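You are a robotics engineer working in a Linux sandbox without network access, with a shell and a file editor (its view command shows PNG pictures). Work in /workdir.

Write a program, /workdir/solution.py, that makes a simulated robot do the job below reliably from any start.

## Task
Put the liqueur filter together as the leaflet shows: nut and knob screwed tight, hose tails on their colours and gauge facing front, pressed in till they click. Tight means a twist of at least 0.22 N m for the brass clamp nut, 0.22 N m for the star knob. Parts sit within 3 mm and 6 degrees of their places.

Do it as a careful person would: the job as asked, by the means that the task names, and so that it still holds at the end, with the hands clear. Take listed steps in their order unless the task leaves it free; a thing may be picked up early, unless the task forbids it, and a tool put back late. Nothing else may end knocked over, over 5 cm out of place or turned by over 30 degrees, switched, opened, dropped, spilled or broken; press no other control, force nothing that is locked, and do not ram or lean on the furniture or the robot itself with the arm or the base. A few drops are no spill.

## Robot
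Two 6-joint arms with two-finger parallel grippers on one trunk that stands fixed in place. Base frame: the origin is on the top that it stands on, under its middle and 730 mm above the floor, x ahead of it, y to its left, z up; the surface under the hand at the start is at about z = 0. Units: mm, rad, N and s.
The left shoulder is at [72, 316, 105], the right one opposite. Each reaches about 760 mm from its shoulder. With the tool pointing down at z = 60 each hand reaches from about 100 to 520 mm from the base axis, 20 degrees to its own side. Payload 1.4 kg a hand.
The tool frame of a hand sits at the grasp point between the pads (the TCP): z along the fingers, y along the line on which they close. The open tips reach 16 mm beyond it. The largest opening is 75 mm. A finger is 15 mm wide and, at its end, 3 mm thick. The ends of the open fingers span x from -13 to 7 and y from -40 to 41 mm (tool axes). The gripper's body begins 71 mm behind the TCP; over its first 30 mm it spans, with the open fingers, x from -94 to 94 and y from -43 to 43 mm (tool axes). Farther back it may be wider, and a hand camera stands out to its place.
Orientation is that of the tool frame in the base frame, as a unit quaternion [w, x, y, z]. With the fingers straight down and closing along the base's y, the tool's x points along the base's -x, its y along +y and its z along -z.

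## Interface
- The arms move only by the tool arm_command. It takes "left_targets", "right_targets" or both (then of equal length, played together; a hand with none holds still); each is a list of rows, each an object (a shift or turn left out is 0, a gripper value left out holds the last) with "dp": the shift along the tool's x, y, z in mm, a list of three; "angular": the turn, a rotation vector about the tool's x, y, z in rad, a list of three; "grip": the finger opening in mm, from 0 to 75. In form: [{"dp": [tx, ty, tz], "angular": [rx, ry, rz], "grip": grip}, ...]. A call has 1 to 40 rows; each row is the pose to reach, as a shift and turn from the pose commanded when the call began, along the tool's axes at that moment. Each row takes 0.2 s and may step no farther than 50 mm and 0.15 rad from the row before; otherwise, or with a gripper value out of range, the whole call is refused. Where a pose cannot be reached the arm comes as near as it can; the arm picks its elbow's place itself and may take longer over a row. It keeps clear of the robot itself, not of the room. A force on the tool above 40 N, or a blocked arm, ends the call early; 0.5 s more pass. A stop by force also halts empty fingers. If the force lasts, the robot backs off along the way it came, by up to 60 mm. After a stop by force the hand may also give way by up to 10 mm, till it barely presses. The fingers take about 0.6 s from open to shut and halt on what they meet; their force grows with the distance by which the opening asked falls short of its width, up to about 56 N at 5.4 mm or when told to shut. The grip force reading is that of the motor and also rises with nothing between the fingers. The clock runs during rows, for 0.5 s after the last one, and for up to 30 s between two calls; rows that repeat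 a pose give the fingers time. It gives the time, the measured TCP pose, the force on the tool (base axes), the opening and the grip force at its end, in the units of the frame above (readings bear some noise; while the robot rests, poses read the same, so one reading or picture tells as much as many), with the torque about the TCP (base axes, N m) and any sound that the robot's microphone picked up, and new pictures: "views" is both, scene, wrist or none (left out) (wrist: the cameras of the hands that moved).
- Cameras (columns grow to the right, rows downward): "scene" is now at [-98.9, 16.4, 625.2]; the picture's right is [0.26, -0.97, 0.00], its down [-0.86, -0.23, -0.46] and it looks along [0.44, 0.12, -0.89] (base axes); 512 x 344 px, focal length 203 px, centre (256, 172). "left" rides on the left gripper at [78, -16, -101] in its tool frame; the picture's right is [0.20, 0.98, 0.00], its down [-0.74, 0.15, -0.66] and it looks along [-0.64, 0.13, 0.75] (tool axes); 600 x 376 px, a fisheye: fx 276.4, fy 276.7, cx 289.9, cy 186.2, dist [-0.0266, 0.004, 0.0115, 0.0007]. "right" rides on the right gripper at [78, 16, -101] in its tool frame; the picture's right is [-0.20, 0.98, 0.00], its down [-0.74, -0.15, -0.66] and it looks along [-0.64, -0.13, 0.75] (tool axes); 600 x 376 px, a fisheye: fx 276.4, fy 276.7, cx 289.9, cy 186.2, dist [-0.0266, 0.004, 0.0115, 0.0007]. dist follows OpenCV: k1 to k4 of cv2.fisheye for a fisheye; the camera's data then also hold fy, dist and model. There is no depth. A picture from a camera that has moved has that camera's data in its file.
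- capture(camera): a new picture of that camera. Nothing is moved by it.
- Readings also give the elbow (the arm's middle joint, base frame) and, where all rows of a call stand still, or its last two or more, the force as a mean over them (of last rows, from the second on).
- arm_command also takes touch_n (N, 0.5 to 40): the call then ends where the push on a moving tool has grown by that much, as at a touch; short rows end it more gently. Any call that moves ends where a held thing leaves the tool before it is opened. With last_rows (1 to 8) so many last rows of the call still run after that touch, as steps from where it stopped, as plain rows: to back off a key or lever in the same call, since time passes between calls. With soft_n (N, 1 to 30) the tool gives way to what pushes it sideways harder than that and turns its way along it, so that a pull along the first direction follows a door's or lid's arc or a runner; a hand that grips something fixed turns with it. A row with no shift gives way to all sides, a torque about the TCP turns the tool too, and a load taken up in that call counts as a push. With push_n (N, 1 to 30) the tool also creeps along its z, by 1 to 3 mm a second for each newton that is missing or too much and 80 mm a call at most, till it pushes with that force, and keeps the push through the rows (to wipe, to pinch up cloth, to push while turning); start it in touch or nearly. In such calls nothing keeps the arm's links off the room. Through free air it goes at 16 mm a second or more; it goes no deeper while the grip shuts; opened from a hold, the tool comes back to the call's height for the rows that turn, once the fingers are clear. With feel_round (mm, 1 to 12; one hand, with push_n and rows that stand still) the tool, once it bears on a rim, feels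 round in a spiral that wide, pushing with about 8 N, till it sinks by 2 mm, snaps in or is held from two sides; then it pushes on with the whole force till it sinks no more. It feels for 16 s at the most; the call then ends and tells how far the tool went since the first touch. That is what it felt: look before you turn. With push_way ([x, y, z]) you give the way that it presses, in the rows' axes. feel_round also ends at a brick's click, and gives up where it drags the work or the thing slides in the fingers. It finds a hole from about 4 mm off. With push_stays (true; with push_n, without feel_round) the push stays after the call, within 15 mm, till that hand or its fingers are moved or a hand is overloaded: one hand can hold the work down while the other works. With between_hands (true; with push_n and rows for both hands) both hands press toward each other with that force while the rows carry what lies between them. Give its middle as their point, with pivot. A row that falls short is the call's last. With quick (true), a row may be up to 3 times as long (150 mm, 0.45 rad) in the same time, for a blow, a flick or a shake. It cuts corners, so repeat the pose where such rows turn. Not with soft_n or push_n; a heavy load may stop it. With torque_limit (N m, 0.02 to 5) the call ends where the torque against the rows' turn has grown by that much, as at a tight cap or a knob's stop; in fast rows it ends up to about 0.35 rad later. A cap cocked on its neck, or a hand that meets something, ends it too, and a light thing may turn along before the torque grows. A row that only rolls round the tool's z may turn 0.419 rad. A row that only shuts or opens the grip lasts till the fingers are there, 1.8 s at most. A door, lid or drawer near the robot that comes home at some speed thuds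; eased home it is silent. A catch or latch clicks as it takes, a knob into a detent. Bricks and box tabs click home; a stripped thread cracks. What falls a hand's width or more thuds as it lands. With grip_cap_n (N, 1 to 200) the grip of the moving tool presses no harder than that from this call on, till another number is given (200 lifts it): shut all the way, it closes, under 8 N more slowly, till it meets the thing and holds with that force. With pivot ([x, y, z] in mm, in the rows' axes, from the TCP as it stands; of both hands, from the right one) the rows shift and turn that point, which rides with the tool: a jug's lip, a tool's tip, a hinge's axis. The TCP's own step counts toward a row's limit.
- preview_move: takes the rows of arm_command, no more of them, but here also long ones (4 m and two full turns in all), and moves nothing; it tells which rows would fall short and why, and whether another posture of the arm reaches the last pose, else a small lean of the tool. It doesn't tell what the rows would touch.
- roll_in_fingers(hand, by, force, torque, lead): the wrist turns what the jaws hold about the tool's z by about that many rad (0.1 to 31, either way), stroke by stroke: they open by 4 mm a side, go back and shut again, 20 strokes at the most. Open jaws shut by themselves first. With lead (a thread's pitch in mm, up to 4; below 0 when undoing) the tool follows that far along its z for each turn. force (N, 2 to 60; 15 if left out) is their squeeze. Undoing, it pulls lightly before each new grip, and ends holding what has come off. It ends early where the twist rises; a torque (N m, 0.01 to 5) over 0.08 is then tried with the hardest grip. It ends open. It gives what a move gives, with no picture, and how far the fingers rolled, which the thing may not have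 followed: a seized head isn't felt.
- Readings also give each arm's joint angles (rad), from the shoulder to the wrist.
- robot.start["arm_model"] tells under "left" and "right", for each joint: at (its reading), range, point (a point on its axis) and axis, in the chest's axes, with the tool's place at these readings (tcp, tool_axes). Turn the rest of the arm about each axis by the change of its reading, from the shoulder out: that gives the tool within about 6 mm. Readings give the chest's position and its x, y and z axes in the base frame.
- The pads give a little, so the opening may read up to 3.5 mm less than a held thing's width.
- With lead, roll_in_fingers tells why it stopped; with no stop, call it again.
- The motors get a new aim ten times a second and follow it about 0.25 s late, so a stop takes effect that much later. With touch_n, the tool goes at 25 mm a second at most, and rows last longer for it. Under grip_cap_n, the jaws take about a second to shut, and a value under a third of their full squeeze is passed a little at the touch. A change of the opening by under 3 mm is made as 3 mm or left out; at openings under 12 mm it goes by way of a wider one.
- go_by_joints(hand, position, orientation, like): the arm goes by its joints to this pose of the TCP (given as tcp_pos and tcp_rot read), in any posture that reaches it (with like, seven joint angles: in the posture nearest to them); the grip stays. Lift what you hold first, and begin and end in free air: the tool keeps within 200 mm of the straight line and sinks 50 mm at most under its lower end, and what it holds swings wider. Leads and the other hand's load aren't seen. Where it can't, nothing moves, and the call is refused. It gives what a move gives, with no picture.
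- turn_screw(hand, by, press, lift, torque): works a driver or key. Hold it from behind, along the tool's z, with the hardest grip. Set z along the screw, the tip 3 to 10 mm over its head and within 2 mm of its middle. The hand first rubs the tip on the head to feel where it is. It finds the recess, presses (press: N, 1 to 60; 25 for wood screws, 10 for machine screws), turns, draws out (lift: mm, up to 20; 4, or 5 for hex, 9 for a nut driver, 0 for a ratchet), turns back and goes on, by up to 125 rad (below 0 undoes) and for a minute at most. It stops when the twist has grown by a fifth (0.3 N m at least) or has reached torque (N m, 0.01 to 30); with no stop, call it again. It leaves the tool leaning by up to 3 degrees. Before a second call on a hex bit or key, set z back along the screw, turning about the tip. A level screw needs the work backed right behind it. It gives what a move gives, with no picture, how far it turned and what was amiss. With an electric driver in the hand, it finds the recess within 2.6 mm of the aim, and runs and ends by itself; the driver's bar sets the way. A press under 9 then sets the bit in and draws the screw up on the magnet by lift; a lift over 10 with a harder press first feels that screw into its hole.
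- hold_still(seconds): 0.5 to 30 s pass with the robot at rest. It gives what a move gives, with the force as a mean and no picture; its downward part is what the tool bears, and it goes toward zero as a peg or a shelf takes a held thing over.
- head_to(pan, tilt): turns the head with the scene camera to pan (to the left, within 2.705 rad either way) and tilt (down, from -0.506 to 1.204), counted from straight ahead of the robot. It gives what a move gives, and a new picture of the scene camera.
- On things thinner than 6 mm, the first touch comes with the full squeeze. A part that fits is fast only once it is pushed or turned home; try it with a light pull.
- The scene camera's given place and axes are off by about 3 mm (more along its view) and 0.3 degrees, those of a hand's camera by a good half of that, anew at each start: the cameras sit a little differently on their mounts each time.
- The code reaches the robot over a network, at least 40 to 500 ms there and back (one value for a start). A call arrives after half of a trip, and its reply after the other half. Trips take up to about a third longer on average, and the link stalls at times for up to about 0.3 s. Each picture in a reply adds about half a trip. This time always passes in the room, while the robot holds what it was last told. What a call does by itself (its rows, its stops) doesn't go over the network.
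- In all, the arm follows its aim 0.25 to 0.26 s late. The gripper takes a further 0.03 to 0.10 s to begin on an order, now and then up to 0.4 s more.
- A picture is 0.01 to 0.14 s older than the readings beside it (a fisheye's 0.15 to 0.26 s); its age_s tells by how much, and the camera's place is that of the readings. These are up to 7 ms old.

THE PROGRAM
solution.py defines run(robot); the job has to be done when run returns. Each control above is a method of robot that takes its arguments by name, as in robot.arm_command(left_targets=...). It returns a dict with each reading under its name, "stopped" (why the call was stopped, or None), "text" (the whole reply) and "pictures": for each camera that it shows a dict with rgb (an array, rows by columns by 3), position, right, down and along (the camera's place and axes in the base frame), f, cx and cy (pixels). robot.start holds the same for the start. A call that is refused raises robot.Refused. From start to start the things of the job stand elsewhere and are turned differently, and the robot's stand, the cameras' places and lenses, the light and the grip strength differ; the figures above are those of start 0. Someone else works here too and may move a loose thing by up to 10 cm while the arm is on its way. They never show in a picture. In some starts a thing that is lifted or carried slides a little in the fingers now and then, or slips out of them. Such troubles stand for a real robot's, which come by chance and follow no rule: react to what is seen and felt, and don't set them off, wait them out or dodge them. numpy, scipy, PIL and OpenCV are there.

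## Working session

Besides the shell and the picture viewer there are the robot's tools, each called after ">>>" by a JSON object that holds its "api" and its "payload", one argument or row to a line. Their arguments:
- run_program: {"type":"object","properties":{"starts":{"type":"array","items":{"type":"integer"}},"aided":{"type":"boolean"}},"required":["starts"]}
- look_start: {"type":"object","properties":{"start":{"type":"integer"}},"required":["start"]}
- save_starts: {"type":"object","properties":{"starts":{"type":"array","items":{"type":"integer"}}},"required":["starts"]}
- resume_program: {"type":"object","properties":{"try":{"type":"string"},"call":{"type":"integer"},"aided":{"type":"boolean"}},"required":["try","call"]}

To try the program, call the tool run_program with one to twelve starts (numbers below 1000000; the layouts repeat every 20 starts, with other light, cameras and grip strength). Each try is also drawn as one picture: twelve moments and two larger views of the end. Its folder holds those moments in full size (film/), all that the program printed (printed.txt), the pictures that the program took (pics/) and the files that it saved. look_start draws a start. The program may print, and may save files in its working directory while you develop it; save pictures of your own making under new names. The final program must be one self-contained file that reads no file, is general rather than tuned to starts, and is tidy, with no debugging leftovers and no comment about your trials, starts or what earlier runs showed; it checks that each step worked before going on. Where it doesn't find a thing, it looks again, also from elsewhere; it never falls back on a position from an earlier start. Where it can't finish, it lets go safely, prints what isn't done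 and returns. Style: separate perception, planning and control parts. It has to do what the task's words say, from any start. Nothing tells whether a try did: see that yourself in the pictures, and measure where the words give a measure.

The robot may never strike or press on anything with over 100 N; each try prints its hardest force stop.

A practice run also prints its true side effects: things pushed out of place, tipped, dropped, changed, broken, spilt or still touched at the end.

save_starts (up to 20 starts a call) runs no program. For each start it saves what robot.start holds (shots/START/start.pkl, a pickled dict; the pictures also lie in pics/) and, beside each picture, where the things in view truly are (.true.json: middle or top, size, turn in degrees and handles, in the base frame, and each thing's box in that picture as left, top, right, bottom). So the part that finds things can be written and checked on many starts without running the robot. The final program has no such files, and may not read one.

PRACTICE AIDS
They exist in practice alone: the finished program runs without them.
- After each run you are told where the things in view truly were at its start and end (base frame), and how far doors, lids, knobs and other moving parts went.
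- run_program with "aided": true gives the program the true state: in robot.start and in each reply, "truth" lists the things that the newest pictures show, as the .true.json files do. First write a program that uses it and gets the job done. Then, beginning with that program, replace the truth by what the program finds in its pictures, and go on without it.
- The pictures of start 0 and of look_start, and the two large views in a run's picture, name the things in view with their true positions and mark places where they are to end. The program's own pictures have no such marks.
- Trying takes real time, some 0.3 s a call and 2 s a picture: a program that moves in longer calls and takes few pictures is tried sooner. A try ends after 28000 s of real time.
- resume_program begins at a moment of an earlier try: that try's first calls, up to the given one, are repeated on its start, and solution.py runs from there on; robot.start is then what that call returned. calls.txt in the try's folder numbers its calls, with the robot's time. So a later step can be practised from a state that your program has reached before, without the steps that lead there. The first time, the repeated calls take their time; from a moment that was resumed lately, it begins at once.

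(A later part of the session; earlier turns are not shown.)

```bash
cd /workdir; cat src/d_planning.py
```

```text
from c_vision import *
# ======================================================================================
# Planning
# ======================================================================================


class Trouble(Exception):
    """A step did not work out as planned."""


class World:
    """What is known of the table: the base, the parts that are not in a hand, and the boards."""

    def __init__(self):
        self.base, self.parts, self.boards, self.rack = None, [], [], None
        self.wall = -430.0

    def things(self, without=None):
        things = [(part.kind.shape, part.pose) for part in self.parts if part is not without]
        return things + ([(BASE, self.base)] if self.base else [])

    def floor(self, points):
        """The height of the table or the board under each point."""
        heights = np.zeros(len(points))
        for shape, pose in self.boards:
            heights[shape.distance(pose.inv(points * [1, 1, 0] + UP * 4)) < 3] = BOARD_TOP
        return heights


def hand_turn(azimuth, pitch):
    """The tool's axes with level jaws and the fingers leaning toward the azimuth by the pitch."""
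    return spin(UP, azimuth) @ spin(EY, -pitch) @ DOWN


def radial_pose(arm, azimuth, reach, height, pitch):
    return Pose(arm.chain.foot + spin(UP, azimuth) @ vec(reach, 0, height), hand_turn(azimuth, pitch))


def straight(arm, start, goal, spare=-0.02):
    """Joint waypoints for a straight move, or None if a part of it is out of reach."""
    step = goal.minus(start)
    count = int(max(norm(step[:3]) / 12, norm(step[3:]) / 0.06)) + 1
    path = [arm.chain.solve(start.stepped(step * (i + 1) / count)) for i in range(count)]
    return None if any(q is None or arm.room(q) < spare for q in path) else path


def raised(arm, q, height):
    """The posture lifted to a height; the fingers lean outward where the wrist can bend no further."""
    pose = arm.chain.pose(q)
    if pose.p[2] >= height:
        return q
    for inward in range(0, 200, 20):
        place = pose.p + UP * (height - pose.p[2]) - unit(flat(pose.p) - arm.chain.foot) * inward
        lifted = arm.chain.solve(Pose(place, pose.R))
        if lifted is not None:
            return np.clip(lifted, arm.chain.low + arm.offset + 0.03, arm.chain.high + arm.offset - 0.03)
    return q


def beads(a, b, radius, count):
    """A row of spheres (x, y, z, radius) that stands for a link."""
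    return np.c_[np.linspace(a, b, count), np.full(count, radius)]


def link_spheres(tool, joints):
    """Spheres for an arm's stand and upper arm, and for the rest of it."""
    lower = [beads(joints[0] * [1, 1, 0.3], joints[1], 52, 3), beads(joints[1], joints[2], 36, 7)]
    upper = [beads(joints[2], joints[3], 36, 7), beads(tool((-55, 0, -240)), tool((-44, 0, -80)), 58, 4),
             beads(tool((75, 0, -110)), tool((0, 0, -25)), 40, 3)]
    return np.vstack(lower), np.vstack(upper)


HEAD_POST = np.vstack([beads(vec(0, 0, 0), vec(0, 0, 20), 50, 2), beads(vec(0, 0, 40), vec(-90, 0, 640), 32, 16)])
PLATE = Shape().block(36, 100, 0, 10)
PLATES = [(PLATE, Pose((60, y, 0))) for y in (300, -300)]


class Space:
    """Tells how much room one arm has, with its load, among the things and the rest of the robot."""

    FREE, TRAVEL_HEIGHT, BACK = 18.0, 55.0, 470.0

    def __init__(self, world, arm, without=None):
        self.world, self.arm = world, arm
        things = world.things(without) + PLATES + ([world.rack] if world.rack else [])
        self.points = np.vstack([pose(shape.skin) for shape, pose in things])
        self.tree = cKDTree(self.points)
        self.spheres = np.vstack([HEAD_POST, *link_spheres(*arm.other.chain.frames(arm.other.q)[:2])])
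        self.back = max([self.BACK] + [part.pose.p[0] + 45 for part in world.parts])

    def self_gap(self, q, width, load=None):
        """The least clearance from the rest of the robot and from the room's walls."""
        tool, joints, _ = self.arm.chain.frames(q)
        body = hand_body(self.arm.hand, round(width))
        lower, upper = link_spheres(tool, joints)
        spheres, links, hull = np.vstack([self.spheres, lower[:-2]]), np.vstack([lower[3:], upper[:7]]), tool(body.hull)
        apart = np.linalg.norm(links[:, None, :3] - self.spheres[:, :3], axis=-1) - self.spheres[:, 3] - links[:, 3:]
        gaps = [body.distance(tool.inv(spheres[:, :3])) - spheres[:, 3], apart,
                links[:, 1] - links[:, 3] - self.world.wall, hull[:, 1] - self.world.wall,
                self.back + 0.5 * hull[:, 2] - hull[:, 0], tool(body.bulk)[:, 2] - 24]
        if load:
            gaps.append(load.kind.shape.distance((tool @ load.pose).inv(spheres[:, :3])) - spheres[:, 3])
        return min(gap.min() for gap in gaps)

    def gap(self, q, width, load=None):
        """The least clearance in a posture, up to 30 mm."""
        tool = self.arm.chain.pose(q)
        near = self.points[self.tree.query_ball_point(tool((-10, 0, -70)), 165, return_sorted=False)]
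        gap = min(self.self_gap(q, width, load), hand_body(self.arm.hand, round(width)).gap(tool.inv(near)))
        if load:
            held, shape = tool @ load.pose, load.kind.shape
            near = self.points[self.tree.query_ball_point(held(shape.ball[0]), shape.ball[1] + 30)]
            gap = min(gap, shape.gap(held.inv(near)))
        return gap

    def over_floor(self, tool, width):
        """How far the fingers are above the table or the board."""
        hull = tool(hand_body(self.arm.hand, round(width)).hull)
        return (hull[:, 2] - self.world.floor(hull)).min()

    def lowest(self, q, width, load):
        tool = self.arm.chain.pose(q)
        points = tool(hand_body(self.arm.hand, round(width)).hull)
        points = np.vstack([points, (tool @ load.pose)(load.kind.shape.hull)]) if load else points
        return tool.p, points[:, 2].min()

    def stations(self, q, width, load):
        """Postures through which the arm may get away from one, or get to it."""
        arm, pose = self.arm, self.arm.chain.pose(q)
        stations = [raised(arm, q, height) for height in (90, 140, 190, 240, 300) if height > pose.p[2] + 15]
        if self.gap(q, width, load) < self.FREE + 5:
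            side = unit(flat(pose.R[:, 0]))
            ways = (-pose.axis * 50, UP * 30, UP * 60, side * 45 + UP * 8, -side * 45 + UP * 8)
            exits = [e for e in (arm.joints(pose.shifted(way)) for way in ways) if e is not None]
            stations += exits + [raised(arm, e, 230) for e in exits]
        azimuth = heading(pose.p - arm.chain.foot)
        tucks = [arm.joints(radial_pose(arm, azimuth, *rest)) for rest in ((250, 215, 22), (270, 310, 48))]
        return stations + [tuck for tuck in tucks if tuck is not None]

    def route(self, start, goal, width, load=None):
        """The postures between which the arm gets safely to the goal by turning its joints evenly."""
        nodes = np.array([start, goal] + self.stations(start, width, load) + self.stations(goal, width, load))
        ends = [(self.gap(q, width, load), *self.lowest(q, width, load)) for q in (start, goal)]

        @lru_cache(maxsize=None)
        def passable(a, b):
            count = int(lengths[a, b] / 14) + 2
            for i in np.argsort(np.arange(count + 1) * 0.618 % 1)[::-1]:
                q = nodes[a] + (nodes[b] - nodes[a]) * i / count
                place, low = self.lowest(q, width, load)
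                need = min([self.FREE] + [gap - 1.5 + 0.25 * max(norm(place - p) - 40, 0) for gap, p, _ in ends])
                level = min([self.TRAVEL_HEIGHT] + [z - 2 + norm(flat(place - p)) * 0.7 for _, p, z in ends])
                if low < level or self.gap(q, width, load) < need:
                    return False
            return True

        lengths = np.linalg.norm((nodes[:, None] - nodes) * [350, 300, 300, 220, 170, 110], axis=-1)
        costs = lengths + 25
        while True:
            total, before = dijkstra(costs, indices=1, return_predecessors=True)
            if not np.isfinite(total[0]):
                raise Trouble("there is no free way for the arm")
            order = [0]
            while order[-1] != 1:
                order.append(before[order[-1]])
            blocked = next((leg for leg in zip(order, order[1:]) if not passable(*leg)), None)
            if blocked is None:
                return nodes[order]
            costs[blocked] = costs[blocked[::-1]] = np.inf


def shortfall(value, enough):
    return max(0.0, 1 - value / enough) ** 2


def posture_cost(arm, q):
    """Favours postures away from the joints' ends and with little roll."""
    return 2 * shortfall(arm.room(q), 0.15) + 0.12 * (q[5] ** 2 + 2 * (q[4] - np.pi / 2) ** 2)


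PAD_POINT = vec(1.5, 0, 11)


@dataclass(eq=False)
class Grasp:
    """The tool's pose in a part's frame. Grasps of one family differ only by a turn about its axis."""

    tool: Pose
    width: float
    opening: float
    family: tuple
    cost: float = 0.0


@lru_cache(maxsize=None)
def grasps(kind):
    """All the ways to take a part between the pads."""

    def make(point, azimuth, pitch, width, opening, family, cost=0.0):
        R = hand_turn(azimuth, pitch)
        return Grasp(Pose(point - R @ PAD_POINT, R), width, opening, (pitch, *family), cost + (pitch / 60) ** 2)

    around, pitches = range(0, 360, 15), (-40, -30, -20, -10, 0, 10, 20, 28, 35, 42, 48)
    if kind is GAUGE:
        rim = [make(UP * 34, az, p, 44.7, 64, (az,)) for az in (90, 270) for p in (-48, *pitches, 55, -90, 70, 90)]
        return rim + [make(UP * 34, az, p, 18, 40, (az,), 1) for az in (0, 180) for p in range(-180, 180, 15)]
    if kind is SEAL:
        return [make(spin(UP, az + side) @ vec(37.6, 0, 7.5), az, p, 7.7, 26, (side,))
                for az in around for side in (90, -90) for p in pitches]
    heights, width, opening = {DISC: ((8.5,), 57.6, 75), PAD: ((3, 8), 58, 75), NUT: ((9,), 36.9, 58),
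                               KNOB: ((11,), 37, 60), BOWL: ((95,), 26.6, 52)}.get(kind, ((9,), 24, 44))
    if kind in (BLUE, YELLOW):
        pitches = (-90, -48, *pitches, 55, 70, 90)
    return [make(UP * z, az, p, width, opening, (z,), 0.5 * i)
            for i, z in enumerate(heights) for az in around for p in pitches]


def centred(held, grasp):
    """A part's pose in the tool frame once the closing pads have centred and squared it."""
    meant = grasp.tool.inv
    return Pose(held.p * [1, 0, 1] + meant.p * EY, meant.R)


APPROACH = 62.0


def pick_cost(space, pose, grasp):
    """What speaks against taking a part at a pose with a grasp; infinite if it cannot be done."""
    arm, tool = space.arm, pose @ grasp.tool
    if tool.axis[2] > -0.55 or abs(tool.R[2, 1]) > 0.3 or space.over_floor(tool, grasp.opening) < 0.6:
        return np.inf
    postures = []
    for shift in (0 * UP, -tool.axis * APPROACH, UP * 25):
        postures.append(arm.joints(tool.shifted(shift), 0.04))
        if postures[-1] is None:
            return np.inf
    gap = min(space.gap(q, grasp.opening) for q in (postures[0], (postures[0] + postures[1]) / 2, postures[1]))
    if gap < 2:
        return np.inf
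    lean = between(tool.axis, -UP)
    return (grasp.cost + max(posture_cost(arm, q) for q in postures) + 5 * shortfall(gap, 10)
            + 4 * tool.R[2, 1] ** 2 * 10 + 0.02 * max(lean - 35, 0))


@dataclass
class Goal:
    """Where a part is to go: the poses that will do, the length of the straight way down to them,
    and how far above them it may be let go."""

    poses: list
    entry: float
    drop: float = 0.0
    press: bool = False


@dataclass
class Placing:
    seat: Pose
    release: float
    cost: float


def placing(space, held, opening, goal):
    """The best way to bring a part, held at a pose in the tool frame, to its goal; or None."""
    arm, options = space.arm, []
    for seat in goal.poses:
        tool = seat @ held.inv
        postures = [arm.joints(tool.shifted(UP * z), 0.04) for z in (goal.entry, goal.drop)]
        if postures[0] is not None and postures[1] is not None:
            options.append((max(posture_cost(arm, q) for q in postures), seat, tool, postures[0]))
    best = None
    for cost, seat, tool, above in sorted(options, key=lambda option: option[0]):
        if best and cost > best.cost:
            break
        release, least = None, space.gap(above, opening)
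        for z in np.linspace(goal.drop, 0, int(goal.drop / 4) + 1):
            q = arm.joints(tool.shifted(UP * z))
            gap = -1 if q is None or space.over_floor(tool.shifted(UP * z), opening) < 0.5 else space.gap(q, opening)
            if gap < 2.5:
                break
            release, least = z, least if goal.drop else min(least, gap)
        if release is not None and least > 2.5:
            cost += release / 25 + 3 * shortfall(least, 10)
            if best is None or cost < best.cost:
                best = Placing(seat, release, cost)
                if goal.drop:
                    break
    return best


def best_transfer(space, part, goal, shunned=()):
    """The cheapest grasp with which an arm can both take a part and bring it to its goal."""
    costs = [(pick_cost(space, part.pose, grasp), grasp) for grasp in grasps(part.kind) if grasp not in shunned]
    emptied, placings, best = Space(space.world, space.arm, part), {}, (np.inf, None)
    for cost, grasp in sorted(costs, key=lambda option: option[0]):
        if cost >= best[0]:
            break
        if grasp.family not in placings:
            placings[grasp.family] = placing(emptied, grasp.tool.inv, grasp.width + 10, goal)
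        if placings[grasp.family] and cost + placings[grasp.family].cost < best[0]:
            best = cost + placings[grasp.family].cost, grasp
    return best


STACK = (DISC, PAD, DISC, PAD, DISC, PAD, DISC)
STACK_HEIGHTS = BOSS_TOP + np.r_[0, np.cumsum([10 if kind is DISC else 4 for kind in STACK])]
BOWL_SEAT, KNOB_SEAT = DECK + 5, DECK + 110


def rod_goal(base, height, drop):
    """The goal of a part that goes down over the rod."""
    poses = [base @ pose for pose in upright(height, range(0, 360, 15))]
    return Goal(poses, ROD_TOP + 9 - height, drop)


def footprint_gap(world, base):
    """How far the base's foot would be from everything else on the table."""
    others = [(part.kind.shape, part.pose) for part in world.parts if not part.mounted] + world.boards + PLATES
    points = np.vstack([pose(shape.points) for shape, pose in others] + [circle(50)])
    return np.linalg.norm(np.maximum(np.abs(base.inv(points)[:, :2]) - (115, 65), 0), axis=1).min()


def spot_cost(arms, base):
    """What speaks against assembling the filter with the base at a pose."""
    def outside(value, low, high):
        return max(low - value, value - high, 0) / 20

    near, far = sorted(norm(base.p - arm.chain.foot) for arm in arms)
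    ports = [min(outside(norm(flat(base(port)) - arm.chain.foot), 210, 350) for arm in arms) for port in PORTS.values()]
    return outside(near, 245, 295) ** 2 + 0.03 * outside(far, 0, 420) ** 2 + sum(cost ** 2 for cost in ports) / 2


def base_spot(world, arms):
    """The next stop on a free way to the best spot for the base, and how much better that spot is."""
    start = world.base
    least = min(18.0, footprint_gap(world, start) - 1)

    @lru_cache(maxsize=None)
    def clear(x, y):
        return footprint_gap(world, start.shifted((x, y, 0))) >= least

    def passable(a, b):
        return all(clear(*np.round(point / 5) * 5) for point in np.linspace(a, b, int(norm(b - a) / 10) + 2))

    shifts = np.mgrid[-280:60:10, -200:201:10].reshape(2, -1).T.astype(float)
    costs = [spot_cost(arms, start.shifted((*shift, 0))) + norm(shift) / 200 for shift in shifts]
    for shift in shifts[np.argsort(costs)]:
        if clear(*shift):
            for corner in (shift, shift * [1, 0], shift * [0.7, 0], shift * [0, 1]):
                if passable(0 * shift, corner) and passable(corner, shift):
                    stop = corner if norm(corner) > 20 else shift
                    return start.p + (*stop, 0), spot_cost(arms, start) - spot_cost(arms, start.shifted((*shift, 0)))
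    return start.p, 0.0


def sleeve_hold(spot, R):
    """The tool's pose that has the base's sleeve deep between the pads."""
    return Pose(spot + UP * 84 - R @ vec(-4, 0, -6), R)


def haul_grip(world, arms, spot):
    """The arm and the tool's axes for sliding the base to a spot, with the pull along the pads."""
    options, way = [], unit(spot - world.base.p)
    for arm in arms:
        space = Space(world, arm)
        for azimuth in range(-120, 121, 10):
            R = hand_turn(azimuth, 46)
            tools = [sleeve_hold(p, R) for p in (world.base.p, (world.base.p + spot) / 2, spot + way * 35)]
            postures = [arm.joints(tool, 0.2) for tool in (tools[0].shifted(-R[:, 2] * 80), *tools)]
            if all(q is not None for q in postures) and min(space.gap(q, 50) for q in postures[:2]) > 3:
                cost = max(posture_cost(arm, q) for q in postures) + (R[:, 1] @ way) ** 2
                options.append((cost + 4 * shortfall(min(space.self_gap(q, 16) for q in postures), 25), arm, R))
    if not options:
        raise Trouble("the base is out of reach")
    return min(options, key=lambda option: option[0])[1:]
```

```bash
cd /workdir; cat src/e_control.py src/f_job.py
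```

```text
from d_planning import *
# ======================================================================================
# Control
# ======================================================================================


class Link:
    """The robot's calls and its newest readings."""

    def __init__(self, robot):
        self.robot, self.start = robot, robot.start
        self.readings = dict(robot.start)

    def call(self, name, **arguments):
        reply = getattr(self.robot, name)(**arguments)
        self.readings.update(reply)
        return reply


class Arm:
    """Moves one hand. Joint angles and poses are the true ones, as far as they are known."""

    FRICTION = vec(3.4, 8.5, 9.0, 6.5, 5.0, 5.0) * 1e-3
    STIFFNESS = vec(78, 80, 80, 12, 10, 10) * 1e3
    BACKLASH = vec(3.0, 0.5, 0.5, 0.5, 2.2, 1.0) * 1e-3

    def __init__(self, link, hand):
        self.link, self.hand = link, hand
        start = link.readings
        self.model = self.chain = Chain(start["arm_model"][hand], vec(*start["chest position"]))
        self.offset, self.way, self.sag = np.zeros((3, 6))
        self.aim, self.push = self.read_pose, np.zeros(3)
        self.given_mount = self.mount = self.aim.inv @ camera_pose(start["pictures"][hand])
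        self.load = self.other = None

    def correct(self, offset, shift):
        start = self.link.start
        self.chain = Chain(start["arm_model"][self.hand], vec(*start["chest position"]) + shift)
        self.offset = offset

    def reading(self, name):
        return self.link.readings[f"{self.hand}_{name}"]

    @property
    def read_pose(self):
        w, x, y, z = self.reading("tcp_rot")
        return Pose(self.reading("tcp_pos"), Rotation.from_quat([x, y, z, w]).as_matrix())

    @property
    def width(self):
        return float(self.reading("grip_width"))

    @property
    def q(self):
        return self.true_joints(self.read_pose)

    @property
    def pose(self):
        return self.chain.pose(self.q)

    def true_joints(self, read_pose):
        q = self.model.solve(read_pose)
        if q is None:
            q = np.delete(self.reading("joint angles"), 2)
        return q + self.offset - self.BACKLASH * self.way

    def room(self, q):
        return self.chain.room(q - self.offset)

    def joints(self, pose, spare=0.03):
        """The joint angles for a pose, or None if it is out of reach."""
        q = self.chain.solve(pose)
        return q if q is not None and self.room(q) >= spare else None

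    def call(self, name, **arguments):
        """One of the robot's own routines, after which the commanded pose is set anew."""
        reply = self.link.call(name, hand=self.hand, **arguments)
        self.resync()
        return reply

    def resync(self):
        self.aim, self.push = self.read_pose, np.zeros(3)
        try:
            self.link.call("go_by_joints", hand=self.hand, position=list(self.reading("tcp_pos")),
                           orientation=list(self.reading("tcp_rot")),
                           like=list(self.reading("joint angles")))
        except self.link.robot.Refused:
            pass

    def send(self, aims, grip=None, **options):
        """Sends commanded poses as rows. The reply tells under "short" if the arm fell short."""
        chain = [self.aim]
        for aim in aims:
            last, step = chain[-1], aim.minus(chain[-1])
            count = int(max(norm(step[:3]) / 48, norm(step[3:]) / 0.145)) + 1
            chain += [last.toward(aim, (i + 1) / count) for i in range(count)]
        for first in range(1, len(chain), 40):
            batch, rows = chain[first:first + 40], []
            for aim in batch:
                step = self.aim.inv @ aim
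                rows.append({"dp": step.p.tolist(), "angular": rotvec(step.R).tolist()})
            if grip is not None:
                rows[0]["grip"] = float(np.clip(grip, 0, 75))
            final = first + 40 >= len(chain)
            extra = {k: v for k, v in options.items() if final or k != "views"}
            reply = self.link.call("arm_command", **{self.hand + "_targets": rows}, **extra)
            self.aim = batch[-1]
            reply["short"] = bool(reply["stopped"]) or any("out of reach" in key for key in reply)
            if reply["short"] or {"push_n", "soft_n"} & set(options):
                self.resync()
                break
        return reply

    def follow(self, path, pace=35.0, rest=0, push=(0, 0, 0), **options):
        """Follows joint waypoints at a pace in mm per row.

        Each joint is led by its friction, and by what it gives under the force with which
        the tool is to push at the end.
        """
        path = np.array([self.q, *path])
        poses = [self.chain.pose(q) for q in path]
        steps = np.array([b.minus(a) for a, b in zip(poses, poses[1:])])
        lengths = np.maximum(np.linalg.norm(steps[:, :3], axis=1), np.linalg.norm(steps[:, 3:], axis=1) * 280)
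        along, growth = np.r_[0, np.cumsum(lengths + 1e-6)], vec(*push) - self.push
        rows = int(max(along[-1] / pace, norm(growth) / 3)) + 1
        shares = np.arange(1, rows + 1) / rows
        if rows > 1:
            shares = np.r_[0.35, np.arange(rows - 1) + 1.0, rows - 0.35, rows] / rows
        aims, last = [], path[0]
        for share in shares:
            q = vec(*[np.interp(share * along[-1], along, angles) for angles in path.T])
            self.way = np.where(np.abs(q - last) > 6e-4, np.sign(q - last), self.way)
            wanted = q - self.offset + (self.FRICTION + self.BACKLASH) * self.way + self.sag
            wanted += (self.push + growth * share) @ self.chain.jacobian(q)[:3] / self.STIFFNESS
            aims.append(self.model.pose(np.clip(wanted, self.chain.low + 0.004, self.chain.high - 0.004)))
            last = q
        self.push = vec(*push)
        return self.send(aims + aims[-1:] * rest, **options)

    def line(self, goal, pace=15.0, **options):
        """Moves the tool straight to a pose."""
        path = straight(self, self.pose, goal)
        if path is None:
            raise Trouble("a straight move is out of reach")
        return self.follow(path, pace, **options)

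    def settle(self, goal, tolerance=0.7, point=(0, 0, 0), tries=3, **options):
        """Moves straight to a pose in free air and works off what friction and load leave."""
        self.line(goal, **options)
        for _ in range(tries - 1):
            if norm(self.pose(point) - goal(point)) <= tolerance:
                break
            lag = self.model.solve(self.aim) - self.model.solve(self.read_pose) - self.FRICTION * self.way
            self.sag = np.clip(lag, -0.02, 0.02)
            self.line(goal)

    def stay(self, rows=1, **options):
        return self.send([self.aim] * rows, **options)

    def view(self, reply=None):
        """The hand camera's picture from a reply, or a new one, with the camera at its true place."""
        reply = reply or self.link.call("capture", camera=self.hand)
        picture = reply["pictures"][self.hand]
        q = self.true_joints(camera_pose(picture) @ self.given_mount.inv)
        tool = self.chain.pose(q)
        return View(picture, tool @ self.mount, [(hand_shape(self.hand, round(self.width)), tool)], tool, q)

    def squeeze(self, force):
        return self.stay(grip=0, grip_cap_n=force)

    def release(self, opening, **options):
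        return self.stay(grip=opening, **options)

    def relax(self):
        """Takes back any push and stays where the tool is."""
        return self.follow([self.q])

    def haul(self, goal):
        """Draws a gripped thing over the table and tells whether it is still in the hand."""
        pull = unit(flat(goal.p - self.pose.p)) * 14
        self.follow([self.q], push=pull)
        for _ in range(int(norm(goal.p - self.pose.p) / 50) + 2):
            rest = flat(goal.p - self.pose.p)
            if norm(rest) < 8:
                break
            stage = goal.shifted(unit(rest) * min(0, 60 - norm(rest)))
            if self.line(stage, 12, push=pull, rest=1)["short"]:
                return False
            note("haul", pull, self.pose.minus(stage) * DEG, self.width, self.reading("ft_force"))
            pull = pull + 0.3 * flat(stage.p - self.pose.p)
            pull *= min(1, 28 / norm(pull))
        self.relax()
        return True
from e_control import *
# ======================================================================================
# The job
# ======================================================================================


class Job:
    def __init__(self, robot):
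        self.link, self.world = Link(robot), World()
        self.arms = [Arm(self.link, hand) for hand in HANDS]
        self.arms[0].other, self.arms[1].other = self.arms[::-1]

    # ---------------------------------------------------------------- moving and looking

    def travel(self, arm, goal, grip=None, **options):
        """Takes the arm to a posture by a free way."""
        space = Space(self.world, arm)
        width = max(arm.width, grip or 0)
        stops = space.route(arm.q, goal, width, arm.load)
        tight = [space.gap(q, width, arm.load) < 27 for q in stops]
        path = []
        for i in range(1, len(stops)):
            path += list(np.linspace(stops[i - 1], stops[i], 13)[1:])
            if i == len(stops) - 1 or tight[i] or tight[i - 1] or tight[i + 1]:
                short = len(path) == 12 and norm(arm.chain.pose(stops[i]).p - arm.pose.p) < 90
                reply = arm.follow(path, 20 if short else 35, grip=grip, **(options if i == len(stops) - 1 else {}))
                if reply["short"]:
                    note("short", reply["stopped"], [k for k in reply if "reach" in k])
                    raise Trouble("the arm was stopped on its way")
                path = []
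        return reply

    def park(self, arm):
        side = 1 if arm.hand == "left" else -1
        space = Space(self.world, arm)
        for azimuth in (45, 25, 0):
            q = arm.joints(radial_pose(arm, side * azimuth, 230, 205, 19))
            if space.gap(q, 75, arm.load) > 25:
                break
        if np.abs(q - arm.q).max() > 0.05:
            self.travel(arm, q)

    def look(self, arm, reply=None, without=None):
        """A hand camera's view, in which the base and what is mounted on it hide other things."""
        view = arm.view(reply)
        view.blockers += [(p.kind.shape, p.pose) for p in self.world.parts
                          if p.mounted and p is not without and p.kind is not BOWL]
        return view

    def survey(self, pan, tilt=1.05):
        picture = self.link.call("head_to", pan=pan, tilt=tilt)["pictures"]["scene"]
        return View(picture, camera_pose(picture))

    # ---------------------------------------------------------------- getting ready

    def raise_arms(self):
        for arm in self.arms:
            goal = arm.joints(radial_pose(arm, 45 if arm.hand == "left" else 0, 230, 205, 19))
            high = raised(arm, arm.q, 200)
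            arm.follow([*np.linspace(arm.q, high, 5)[1:], *np.linspace(high, goal, 12)[1:]], grip=75)

    def locate_base(self):
        for pan in (0, 0.3, -0.3):
            seen = find_base(self.survey(pan))
            if seen:
                self.world.base = Pose(flat(seen.pose.p), spin(UP, seen.pose.yaw))
                return
        raise Trouble("the filter's base is nowhere to be seen")

    def calibrate(self):
        """Finds each hand camera's place and each arm's joint errors from views of the base."""
        sightings, base = [], self.world.base
        for arm in self.arms:
            azimuth, reach = heading(base.p - arm.chain.foot), norm(base.p - arm.chain.foot)
            views, bare = [], [View(self.link.start["pictures"][arm.hand], Pose())]
            for aside, back, height, pitch, roll in ((0, 90, 215, 22, 0), (14, 130, 210, 19, -30), (-10, 40, 225, 29, 25)):
                pose = radial_pose(arm, azimuth + aside, min(reach - back, 470 - back), height, pitch)
                q = arm.joints(Pose(pose.p, pose.R @ spin(UP, -roll)))
                if q is not None:
                    views.append(self.travel(arm, q, rest=1, views="wrist"))
                    bare.append(arm.view(views[-1]))
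                    views[-1] = (views[-1], arm.way)
            arm.mount = camera_mount(arm.hand, arm.given_mount, bare)
            for reply, arm.way in views:
                view = arm.view(reply)
                seen = view.seek(BASE, base, spread(30, 30, 8, 8), 30, range(-8, 9, 2))
                note("cal", arm.hand, round(seen.support, 2), round(seen.share, 2))
                if seen.support > 0.55 and seen.share > 0.5:
                    sightings.append((arm, view, seen))
            self.park(arm)
        errors, self.world.base = arm_errors(self.arms, sightings, base)
        for arm, error in zip(self.arms, errors):
            note("errors", np.degrees(error[0]), error[1])
            arm.correct(*error)

    def see_base(self, view, sigma=spread(3, 2, 0.4, 1.5), reach=6):
        """The base's pose as a hand camera has it, or None."""
        base = self.world.base
        _, start = view.slide(BASE, base, reach, 1 if reach < 8 else 2)
        seen = view.fit(BASE, start, sigma, (5, 4, 3, 2, 2) if reach < 8 else (8, 6, 5, 4, 3, 2, 2), base)
        note("base", round(seen.support, 2), round(seen.share, 2), seen.pose.minus(base) * DEG)
        return seen.pose if seen.support > 0.5 and seen.share > 0.15 else None

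    def move_base(self, pose):
        """Takes note that the base, and all that is mounted on it, stands at a pose."""
        pose = Pose(flat(pose.p), spin(UP, pose.yaw))
        for part in self.world.parts:
            if part.mounted:
                part.pose = pose @ self.world.base.inv @ part.pose
        self.world.base = pose

    def bring_base(self):
        """Slides the base by its sleeve to where the hands can work on it from above."""
        world = self.world
        for _ in range(5):
            spot, gain = base_spot(world, self.arms)
            note("spot", world.base.p, world.base.yaw, spot, gain)
            if gain < 1:
                return
            arm, R = haul_grip(world, self.arms, spot)
            self.park(arm.other)

            ready = arm.joints(sleeve_hold(world.base.p, R).shifted(-R[:, 2] * 80), 0)
            self.move_base(self.see_base(self.look(arm, self.travel(arm, ready, 50, rest=1, views="wrist"))) or world.base)
            arm.settle(sleeve_hold(world.base.p, R), 1.5)
            arm.squeeze(200)
            arm.haul(sleeve_hold(spot, R))
            note("hauled", arm.pose((-4, 0, -6)), arm.width)
            arm.release(60)
            arm.line(arm.pose.shifted(-R[:, 2] * 60 + UP * 60), 25)
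            world.base = None
            self.park(arm)
            self.locate_base()

    # ---------------------------------------------------------------- taking and placing

    def see_part(self, view, part):
        """Looks for a loose part where it should be; tells whether it is there and updates its pose."""
        seen = refit(view, part.kind, part.pose, spread(5, 3, 5, 8), 10)
        note("see", part.kind.name, round(seen.score, 2), round(seen.support, 2), round(seen.share, 2), seen.pose.minus(part.pose) * DEG)
        note("colour", view.agreement(part.kind, seen.pose) if part.kind.colours else 0)
        if seen.support > 0.5:
            part.pose = at_rest(view, part, seen.pose)
        return seen.support > 0.5

    def see_load(self, arm, view):
        """Measures how the held part sits in the hand."""
        load = arm.load
        seen = view.fit(load.kind.shape, view.slide(load.kind.shape, view.tool @ load.pose, 6, 1)[1],
                        spread(3, 3, 4, 4), (5, 4, 3, 2, 2), view.tool @ load.pose)
        pose = view.tool.inv @ seen.pose
        note("load", round(seen.support, 2), round(seen.share, 2), pose.minus(load.pose) * DEG)
        keep(view, [(load.kind.shape, seen.pose)])
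        if seen.support > 0.45:
            load.pose = like(load, pose)
        return seen.support > 0.45

    def take(self, arm, part, grasp):
        def target():
            return part.pose @ grasp.tool

        ready = target().shifted(-target().axis * APPROACH)
        reply = self.travel(arm, arm.joints(ready, 0), grasp.opening, rest=1, views="wrist")
        if not self.see_part(self.look(arm, reply), part):
            raise Trouble(f"the {part.kind.name} is not where it was")
        arm.settle(target().shifted(-target().axis * 25), 1.5, tries=2)
        arm.settle(target(), 0.8, pace=10)
        held = arm.pose.inv @ part.pose
        note("at", arm.pose.minus(target()) * DEG)
        arm.squeeze(part.kind.squeeze)
        note("width", arm.width, arm.reading("grip_force"))
        if not -5 < arm.width - grasp.width < 4:
            raise Trouble(f"the fingers missed the {part.kind.name}")
        self.world.parts.remove(part)
        part.pose, arm.load = centred(held, grasp), part
        reply = arm.line(arm.pose.shifted(UP * 25), 10, rest=1, views="wrist")
        self.see_load(arm, self.look(arm, reply))

    def aim(self, arm, reply, seat):
        """Measures the load and the base in one view; gives the seat as that view has it."""
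        view = self.look(arm, reply)
        self.see_load(arm, view)
        if arm.load.kind is not BOWL:
            view.blockers.append((arm.load.kind.shape, view.tool @ arm.load.pose))
        seen = self.see_base(view, spread(6, 2, 0.4, 3), 14)
        keep(view, [(BASE, seen or self.world.base)])
        if seen is None:
            raise Trouble("the base is not where it was")
        seat = seen @ self.world.base.inv @ seat
        self.move_base(seen)
        return seat

    def thread_on(self, part, height, drop):
        """Takes a part and lets it down over the rod."""
        goal = rod_goal(self.world.base, height, drop)
        cost, grasp, arm = min(((*best_transfer(Space(self.world, arm), part, goal), arm) for arm in self.arms),
                               key=lambda option: option[0])
        if grasp is None:
            raise Trouble(f"the {part.kind.name} is out of reach")
        note("plan", part.kind.name, arm.hand, round(cost, 2), grasp.family)
        self.park(arm.other)
        self.take(arm, part, grasp)
        opening = min(grasp.width + 10, 75)
        way = placing(Space(self.world, arm), part.pose, opening, goal)
        seat, release = way.seat, way.release

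        def lower(z, **options):
            target = seat.shifted(UP * z) @ part.pose.inv
            arm.settle(target, 0.6, part.pose.p, 2, pace=10)
            note("down", round(z), arm.pose(part.pose.p) - target(part.pose.p), arm.reading("ft_force"))

        reply = self.travel(arm, arm.joints(seat.shifted(UP * goal.entry) @ part.pose.inv, 0), rest=1, views="wrist")
        start = goal.entry
        if part.kind is BOWL:
            lower(start)
            start, reply = 42, None
            lower(start)
        seat = self.aim(arm, reply, seat)
        for z in (start, start - 22, SLEEVE_TOP + 3 - height, release):
            if z >= release and z <= start:
                lower(z)
        keep(self.look(arm), [(part.kind.shape, arm.pose @ part.pose)])
        arm.release(opening)
        part.pose, part.mounted, arm.load = self.world.base @ Pose(UP * height), True, None
        self.world.parts.append(part)
        view = self.look(arm, arm.line(arm.pose.shifted(-arm.pose.axis * 40), rest=1, views="wrist"), part)
        seen = refit(view, part.kind, part.pose, spread(2, 6, 5, 8), 8)
        note("placed", round(seen.support, 2), round(seen.share, 2), seen.pose.minus(part.pose) * DEG)
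        keep(view, [(part.kind.shape, part.pose)])
        return arm

    def tighten(self, part, seat, height):
        """Screws a part down stroke by stroke, with the tool's point at a height, till it is tight."""
        world = self.world
        arm = min(self.arms, key=lambda arm: abs(norm(world.base.p - arm.chain.foot) - 260))
        azimuth, axis = heading(world.base.p - arm.chain.foot), world.base.p
        self.park(arm.other)

        def at(angle, lift=0.0, pitch=0):
            return Pose(axis + UP * (height + lift), hand_turn(azimuth + angle, pitch))

        def angle():
            return wrap(heading(-arm.pose.R[:, 0]) - azimuth)

        def arc(end, sink=0.0):
            count = int(abs(end - angle()) / 5) + 1
            path = [arm.joints(at(a, -z), -0.02) for a, z in np.linspace((angle(), 0), (end, sink), count + 1)[1:]]
            if any(q is None for q in path):
                raise Trouble(f"the {part.kind.name} cannot be turned where it is")
            return path

        view = self.look(arm, self.travel(arm, arm.joints(at(0, 35, 14), 0), 58, rest=1, views="wrist"))
        seen = self.see_base(view, spread(6, 2, 0.4, 3), 14)
        keep(view, [(BASE, seen or world.base)])
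        axis = seen(UP * height) - UP * height
        arm.settle(at(0), 1.0)
        for _ in range(26):
            arm.follow(arc(90), 40)
            arm.squeeze(15)
            reply = arm.follow(arc(-90, 1.5), 30, torque_limit=0.2)
            note("stroke", round(angle()), arm.width, reply["stopped"], arm.reading("ft_force"), arm.reading("wrist_torque")[2])
            arm.release(50)
            if reply["stopped"]:
                arm.follow(arc(30), 40)
                arm.squeeze(200)
                idle = arm.reading("wrist_torque")[2]
                for step in np.arange(28, -30, -2.0):
                    arm.follow([arm.joints(at(step), -0.02)], rest=2)
                    twist = arm.reading("wrist_torque")[2]
                    note("twist", round(angle(), 1), idle, twist, arm.width)
                    if twist > TWIST[part.kind]:
                        break
                arm.relax()
                arm.release(58)
                if twist > TWIST[part.kind]:
                    break
        arm.follow(arc(0), 40)
        part.pose = world.base @ Pose(UP * seat)
        view = self.look(arm, arm.line(at(0, 35, 14), rest=1, views="wrist"), part)
        keep(view, [(part.kind.shape, part.pose)])


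TWIST = {NUT: 0.5, KNOB: 1.2}
```

```bash
cd /workdir; cat devrun.py solution.py show.py
```

```text
"""Development wrapper: notes, kept pictures, truth-based stand-ins."""
import sys,builtins,pickle,time,traceback; sys.path.insert(0,"/workdir/src"); sys.path.insert(0,"/workdir")
import numpy as np,cv2
np.set_printoptions(precision=1,suppress=True,linewidth=200)
LOG=[]; KEPT=[]; CLOCK=[None]
def note(*a):
    t=CLOCK[0].readings['t'] if CLOCK[0] else 0
    LOG.append('%5.0f '%t+' '.join(str(np.array(x)) if isinstance(x,(list,np.ndarray)) and len(x) and not isinstance(x[0],str) else str(x) for x in a))
def keep(v,items=(),tag=''):
    KEPT.append((len(LOG),tag,v.picture,(v.pose.p,v.pose.R),[v.project(p(v.visible_edges(s,p)[0])) for s,p in items]))
    LOG.append('      [pic %d]'%(len(KEPT)-1))
builtins.note=note; builtins.keep=keep; builtins.DEG=np.array([1,1,1,57.3,57.3,57.3])
from f_job import *
NAMES={'bowl seal':SEAL,'drain disc':DISC,'filter pad':PAD,'brass clamp nut':NUT,'star knob':KNOB,'filter bowl':BOWL,'blue hose tail':BLUE,'yellow hose tail':YELLOW,'pressure gauge':GAUGE}
def truth_world(job,T):
    w=job.world; w.parts=[]; w.boards=[]
    for x in T:
        k=NAMES.get(x['name']); c=np.array(x['centre'])
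        if k:
            R=spin(UP,x['yaw'])@spin(EY,x['tilt'] if x['tilt']>45 else 0); w.parts.append(Part(k,Pose(c-R@k.shape.ball[0],R)))
        elif x['name'].endswith(' board'):
            P=Pose(flat(c),spin(UP,x['yaw'])); w.boards.append((Shape().block(x['size'][0]/2,x['size'][1]/2,0,8,8),P))
            if x['name']=='bowl board':
                w.wall=P((130,0,0))[1]-130; w.rack=(Shape().block(90,15,8,20.5),P@Pose((0,-85,0)))
def gather(job):
    T=list(job.link.start['truth'])
    for pan in(0.55,-0.5,0):
        for x in job.link.call('head_to',pan=pan,tilt=1.05).get('truth',[]):
            if not any(y['name']==x['name'] and norm(np.array(y['centre'])-x['centre'])<3 for y in T): T.append(x)
    return T
TRACE=[]; _call=Link.call
def traced(self,name,**k):
    r=_call(self,name,**k); h=k.get('hand') or ('left' if 'left_targets' in k else 'right' if 'right_targets' in k else None)
    if h:
        odd={a:b for a,b in r.items() if not a.startswith(('left_','right_','chest','head')) and 'allow a turn' not in a and a not in('t','text','pictures','truth','stopped')}
        TRACE.append('%d %.1f %s %s n%d %s -> p%s w%.1f g%.0f F%s T%s %s %s'%(len(TRACE),r['t'],name[:4],h[0],len(k.get(h+'_targets',[])),{a:b for a,b in k.items() if 'targets' not in a and a not in('hand','like','position','orientation','views')} or '',np.array(r[h+'_tcp_pos']),r[h+'_grip_width'],r[h+'_grip_force'],np.array(r[h+'_ft_force']),r[h+'_wrist_torque'],r['stopped'] or '',odd or ''))
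    else: TRACE.append('%d %s'%(len(TRACE),name))
    return r
Link.call=traced
LAGS=[]; _follow=Arm.follow
def followed(self,path,*a,**k):
    q0=self.q; r=_follow(self,path,*a,**k); c,m=self.model.solve(self.aim),self.model.solve(self.read_pose)
    if not r['short'] and not self.push.any() and c is not None and m is not None: LAGS.append((self.hand,r['t'],self.way.copy(),c-m,self.q,q0,np.array(path[-1]),self.load and self.load.kind.name,k.get('rest',0),self.sag.copy()))
    return r
Arm.follow=followed
def checkpoint(job,name):
    pk=lambda p:p and (p.kind.name,p.pose,p.mounted); w=job.world
    st={k:v for k,v in job.link.start.items() if k!='truth'}
    pickle.dump((st,{k:v for k,v in job.link.readings.items() if k not in('truth','pictures')},[{k:(pk(v) if k=='load' else v) for k,v in vars(a).items() if k not in('link','other')} for a in job.arms],{**vars(w),'parts':[pk(p) for p in w.parts]}),open(name+'.ck','wb'))
    print('checkpoint',name,'t',job.link.readings['t']); note('checkpoint',name)
def restore(robot,path):
    st,rd,A,W=pickle.load(open(path,'rb')); now=robot.start; up=lambda p:p and Part([k for k in KINDS if k.name==p[0]][0],p[1],p[2])
    class R: start=st
    job=Job(R); job.link.robot=robot; job.link.readings.update(rd); job.link.readings.update(now)
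    for a,d in zip(job.arms,A): vars(a).update(d); a.load=up(a.load)
    vars(job.world).update(W); job.world.parts=[up(p) for p in W['parts']]; return job
def resumed(path): return lambda body: guarded(body,path)
def guarded(body,path=None):
    def run(robot):
        job=restore(robot,path) if path else Job(robot); CLOCK[0]=job.link; t0=time.process_time()
        try: body(job)
        except Exception: note(traceback.format_exc()); print(traceback.format_exc()[-500:])
        open('trace.txt','w').write('\n'.join(TRACE)+'\n'); open('log.txt','w').write('\n'.join(LOG)+'\n'); pickle.dump(LAGS,open('lags.pkl','wb')); pickle.dump(KEPT,open('kept.pkl','wb')); print('cpu %.0f'%(time.process_time()-t0))
    return run
import sys; sys.path.insert(0,"/workdir")
from devrun import *
@resumed('/workdir/runs/020_start9/tight.ck')
def run(job):
    def one(k): return min((p for p in job.world.parts if p.kind is k and not p.mounted),key=lambda p:p.pose.p[0])
    job.thread_on(one(BOWL),BOWL_SEAT,4); checkpoint(job,'bowl')
    k=one(KNOB); job.thread_on(k,KNOB_SEAT+5,0); checkpoint(job,'knob'); print([x for x in job.link.readings['truth'] if 'knob' in x['name']])
    job.tighten(k,KNOB_SEAT,163); checkpoint(job,'knobtight')
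"""show.py RUN pics [cols size crop]: sheet of kept pictures with overlays"""
import sys,glob,pickle,cv2,numpy as np
from dev import sheet
def show(specs,cols=4,size=400,R=None,marks=True):
    ims=[]
    for spec in specs.split('+'):
        run,idx=spec.split(':'); d=sorted(glob.glob(f'/workdir/runs/{run.replace("s","_start")}'))[-1]; K=pickle.load(open(d+'/kept.pkl','rb'))
        for i in (range(len(K)) if idx=='all' else [j for a in idx.split(',') for j in (range(int(a.split('-')[0]),min(len(K),int(a.split('-')[-1])+1)))]):
            _,tag,P,_,U=K[i]; rgb=P['rgb']; A=np.vstack(U) if U and sum(map(len,U)) else None
            c=(A.min(0)+A.max(0))/2 if A is not None else np.array([290,200.]); r=R or (max(50,(A.max(0)-A.min(0)).max()*.8) if A is not None else 190)
            k=size/2/r; M=np.array([[k,0,size/2-k*c[0]],[0,k,size/2-k*c[1]]]); im=cv2.warpAffine(rgb,M,(size,size),flags=cv2.INTER_CUBIC)
            if A is not None and marks:
                for u in A[::2]*k+M[:,2]: cv2.circle(im,tuple((u*4).round().astype(int)),3,(255,0,255),-1,cv2.LINE_AA,2)
            cv2.putText(im,f'{run}:{i} {tag}',(3,14),0,.45,(255,255,0),1,cv2.LINE_AA); ims.append(im)
    sheet(ims,min(cols,len(ims)),'/workdir/v/a.png')
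if __name__=='__main__':
    a=sys.argv[1:]; show(a[0],*[int(x) for x in a[1:]])
```

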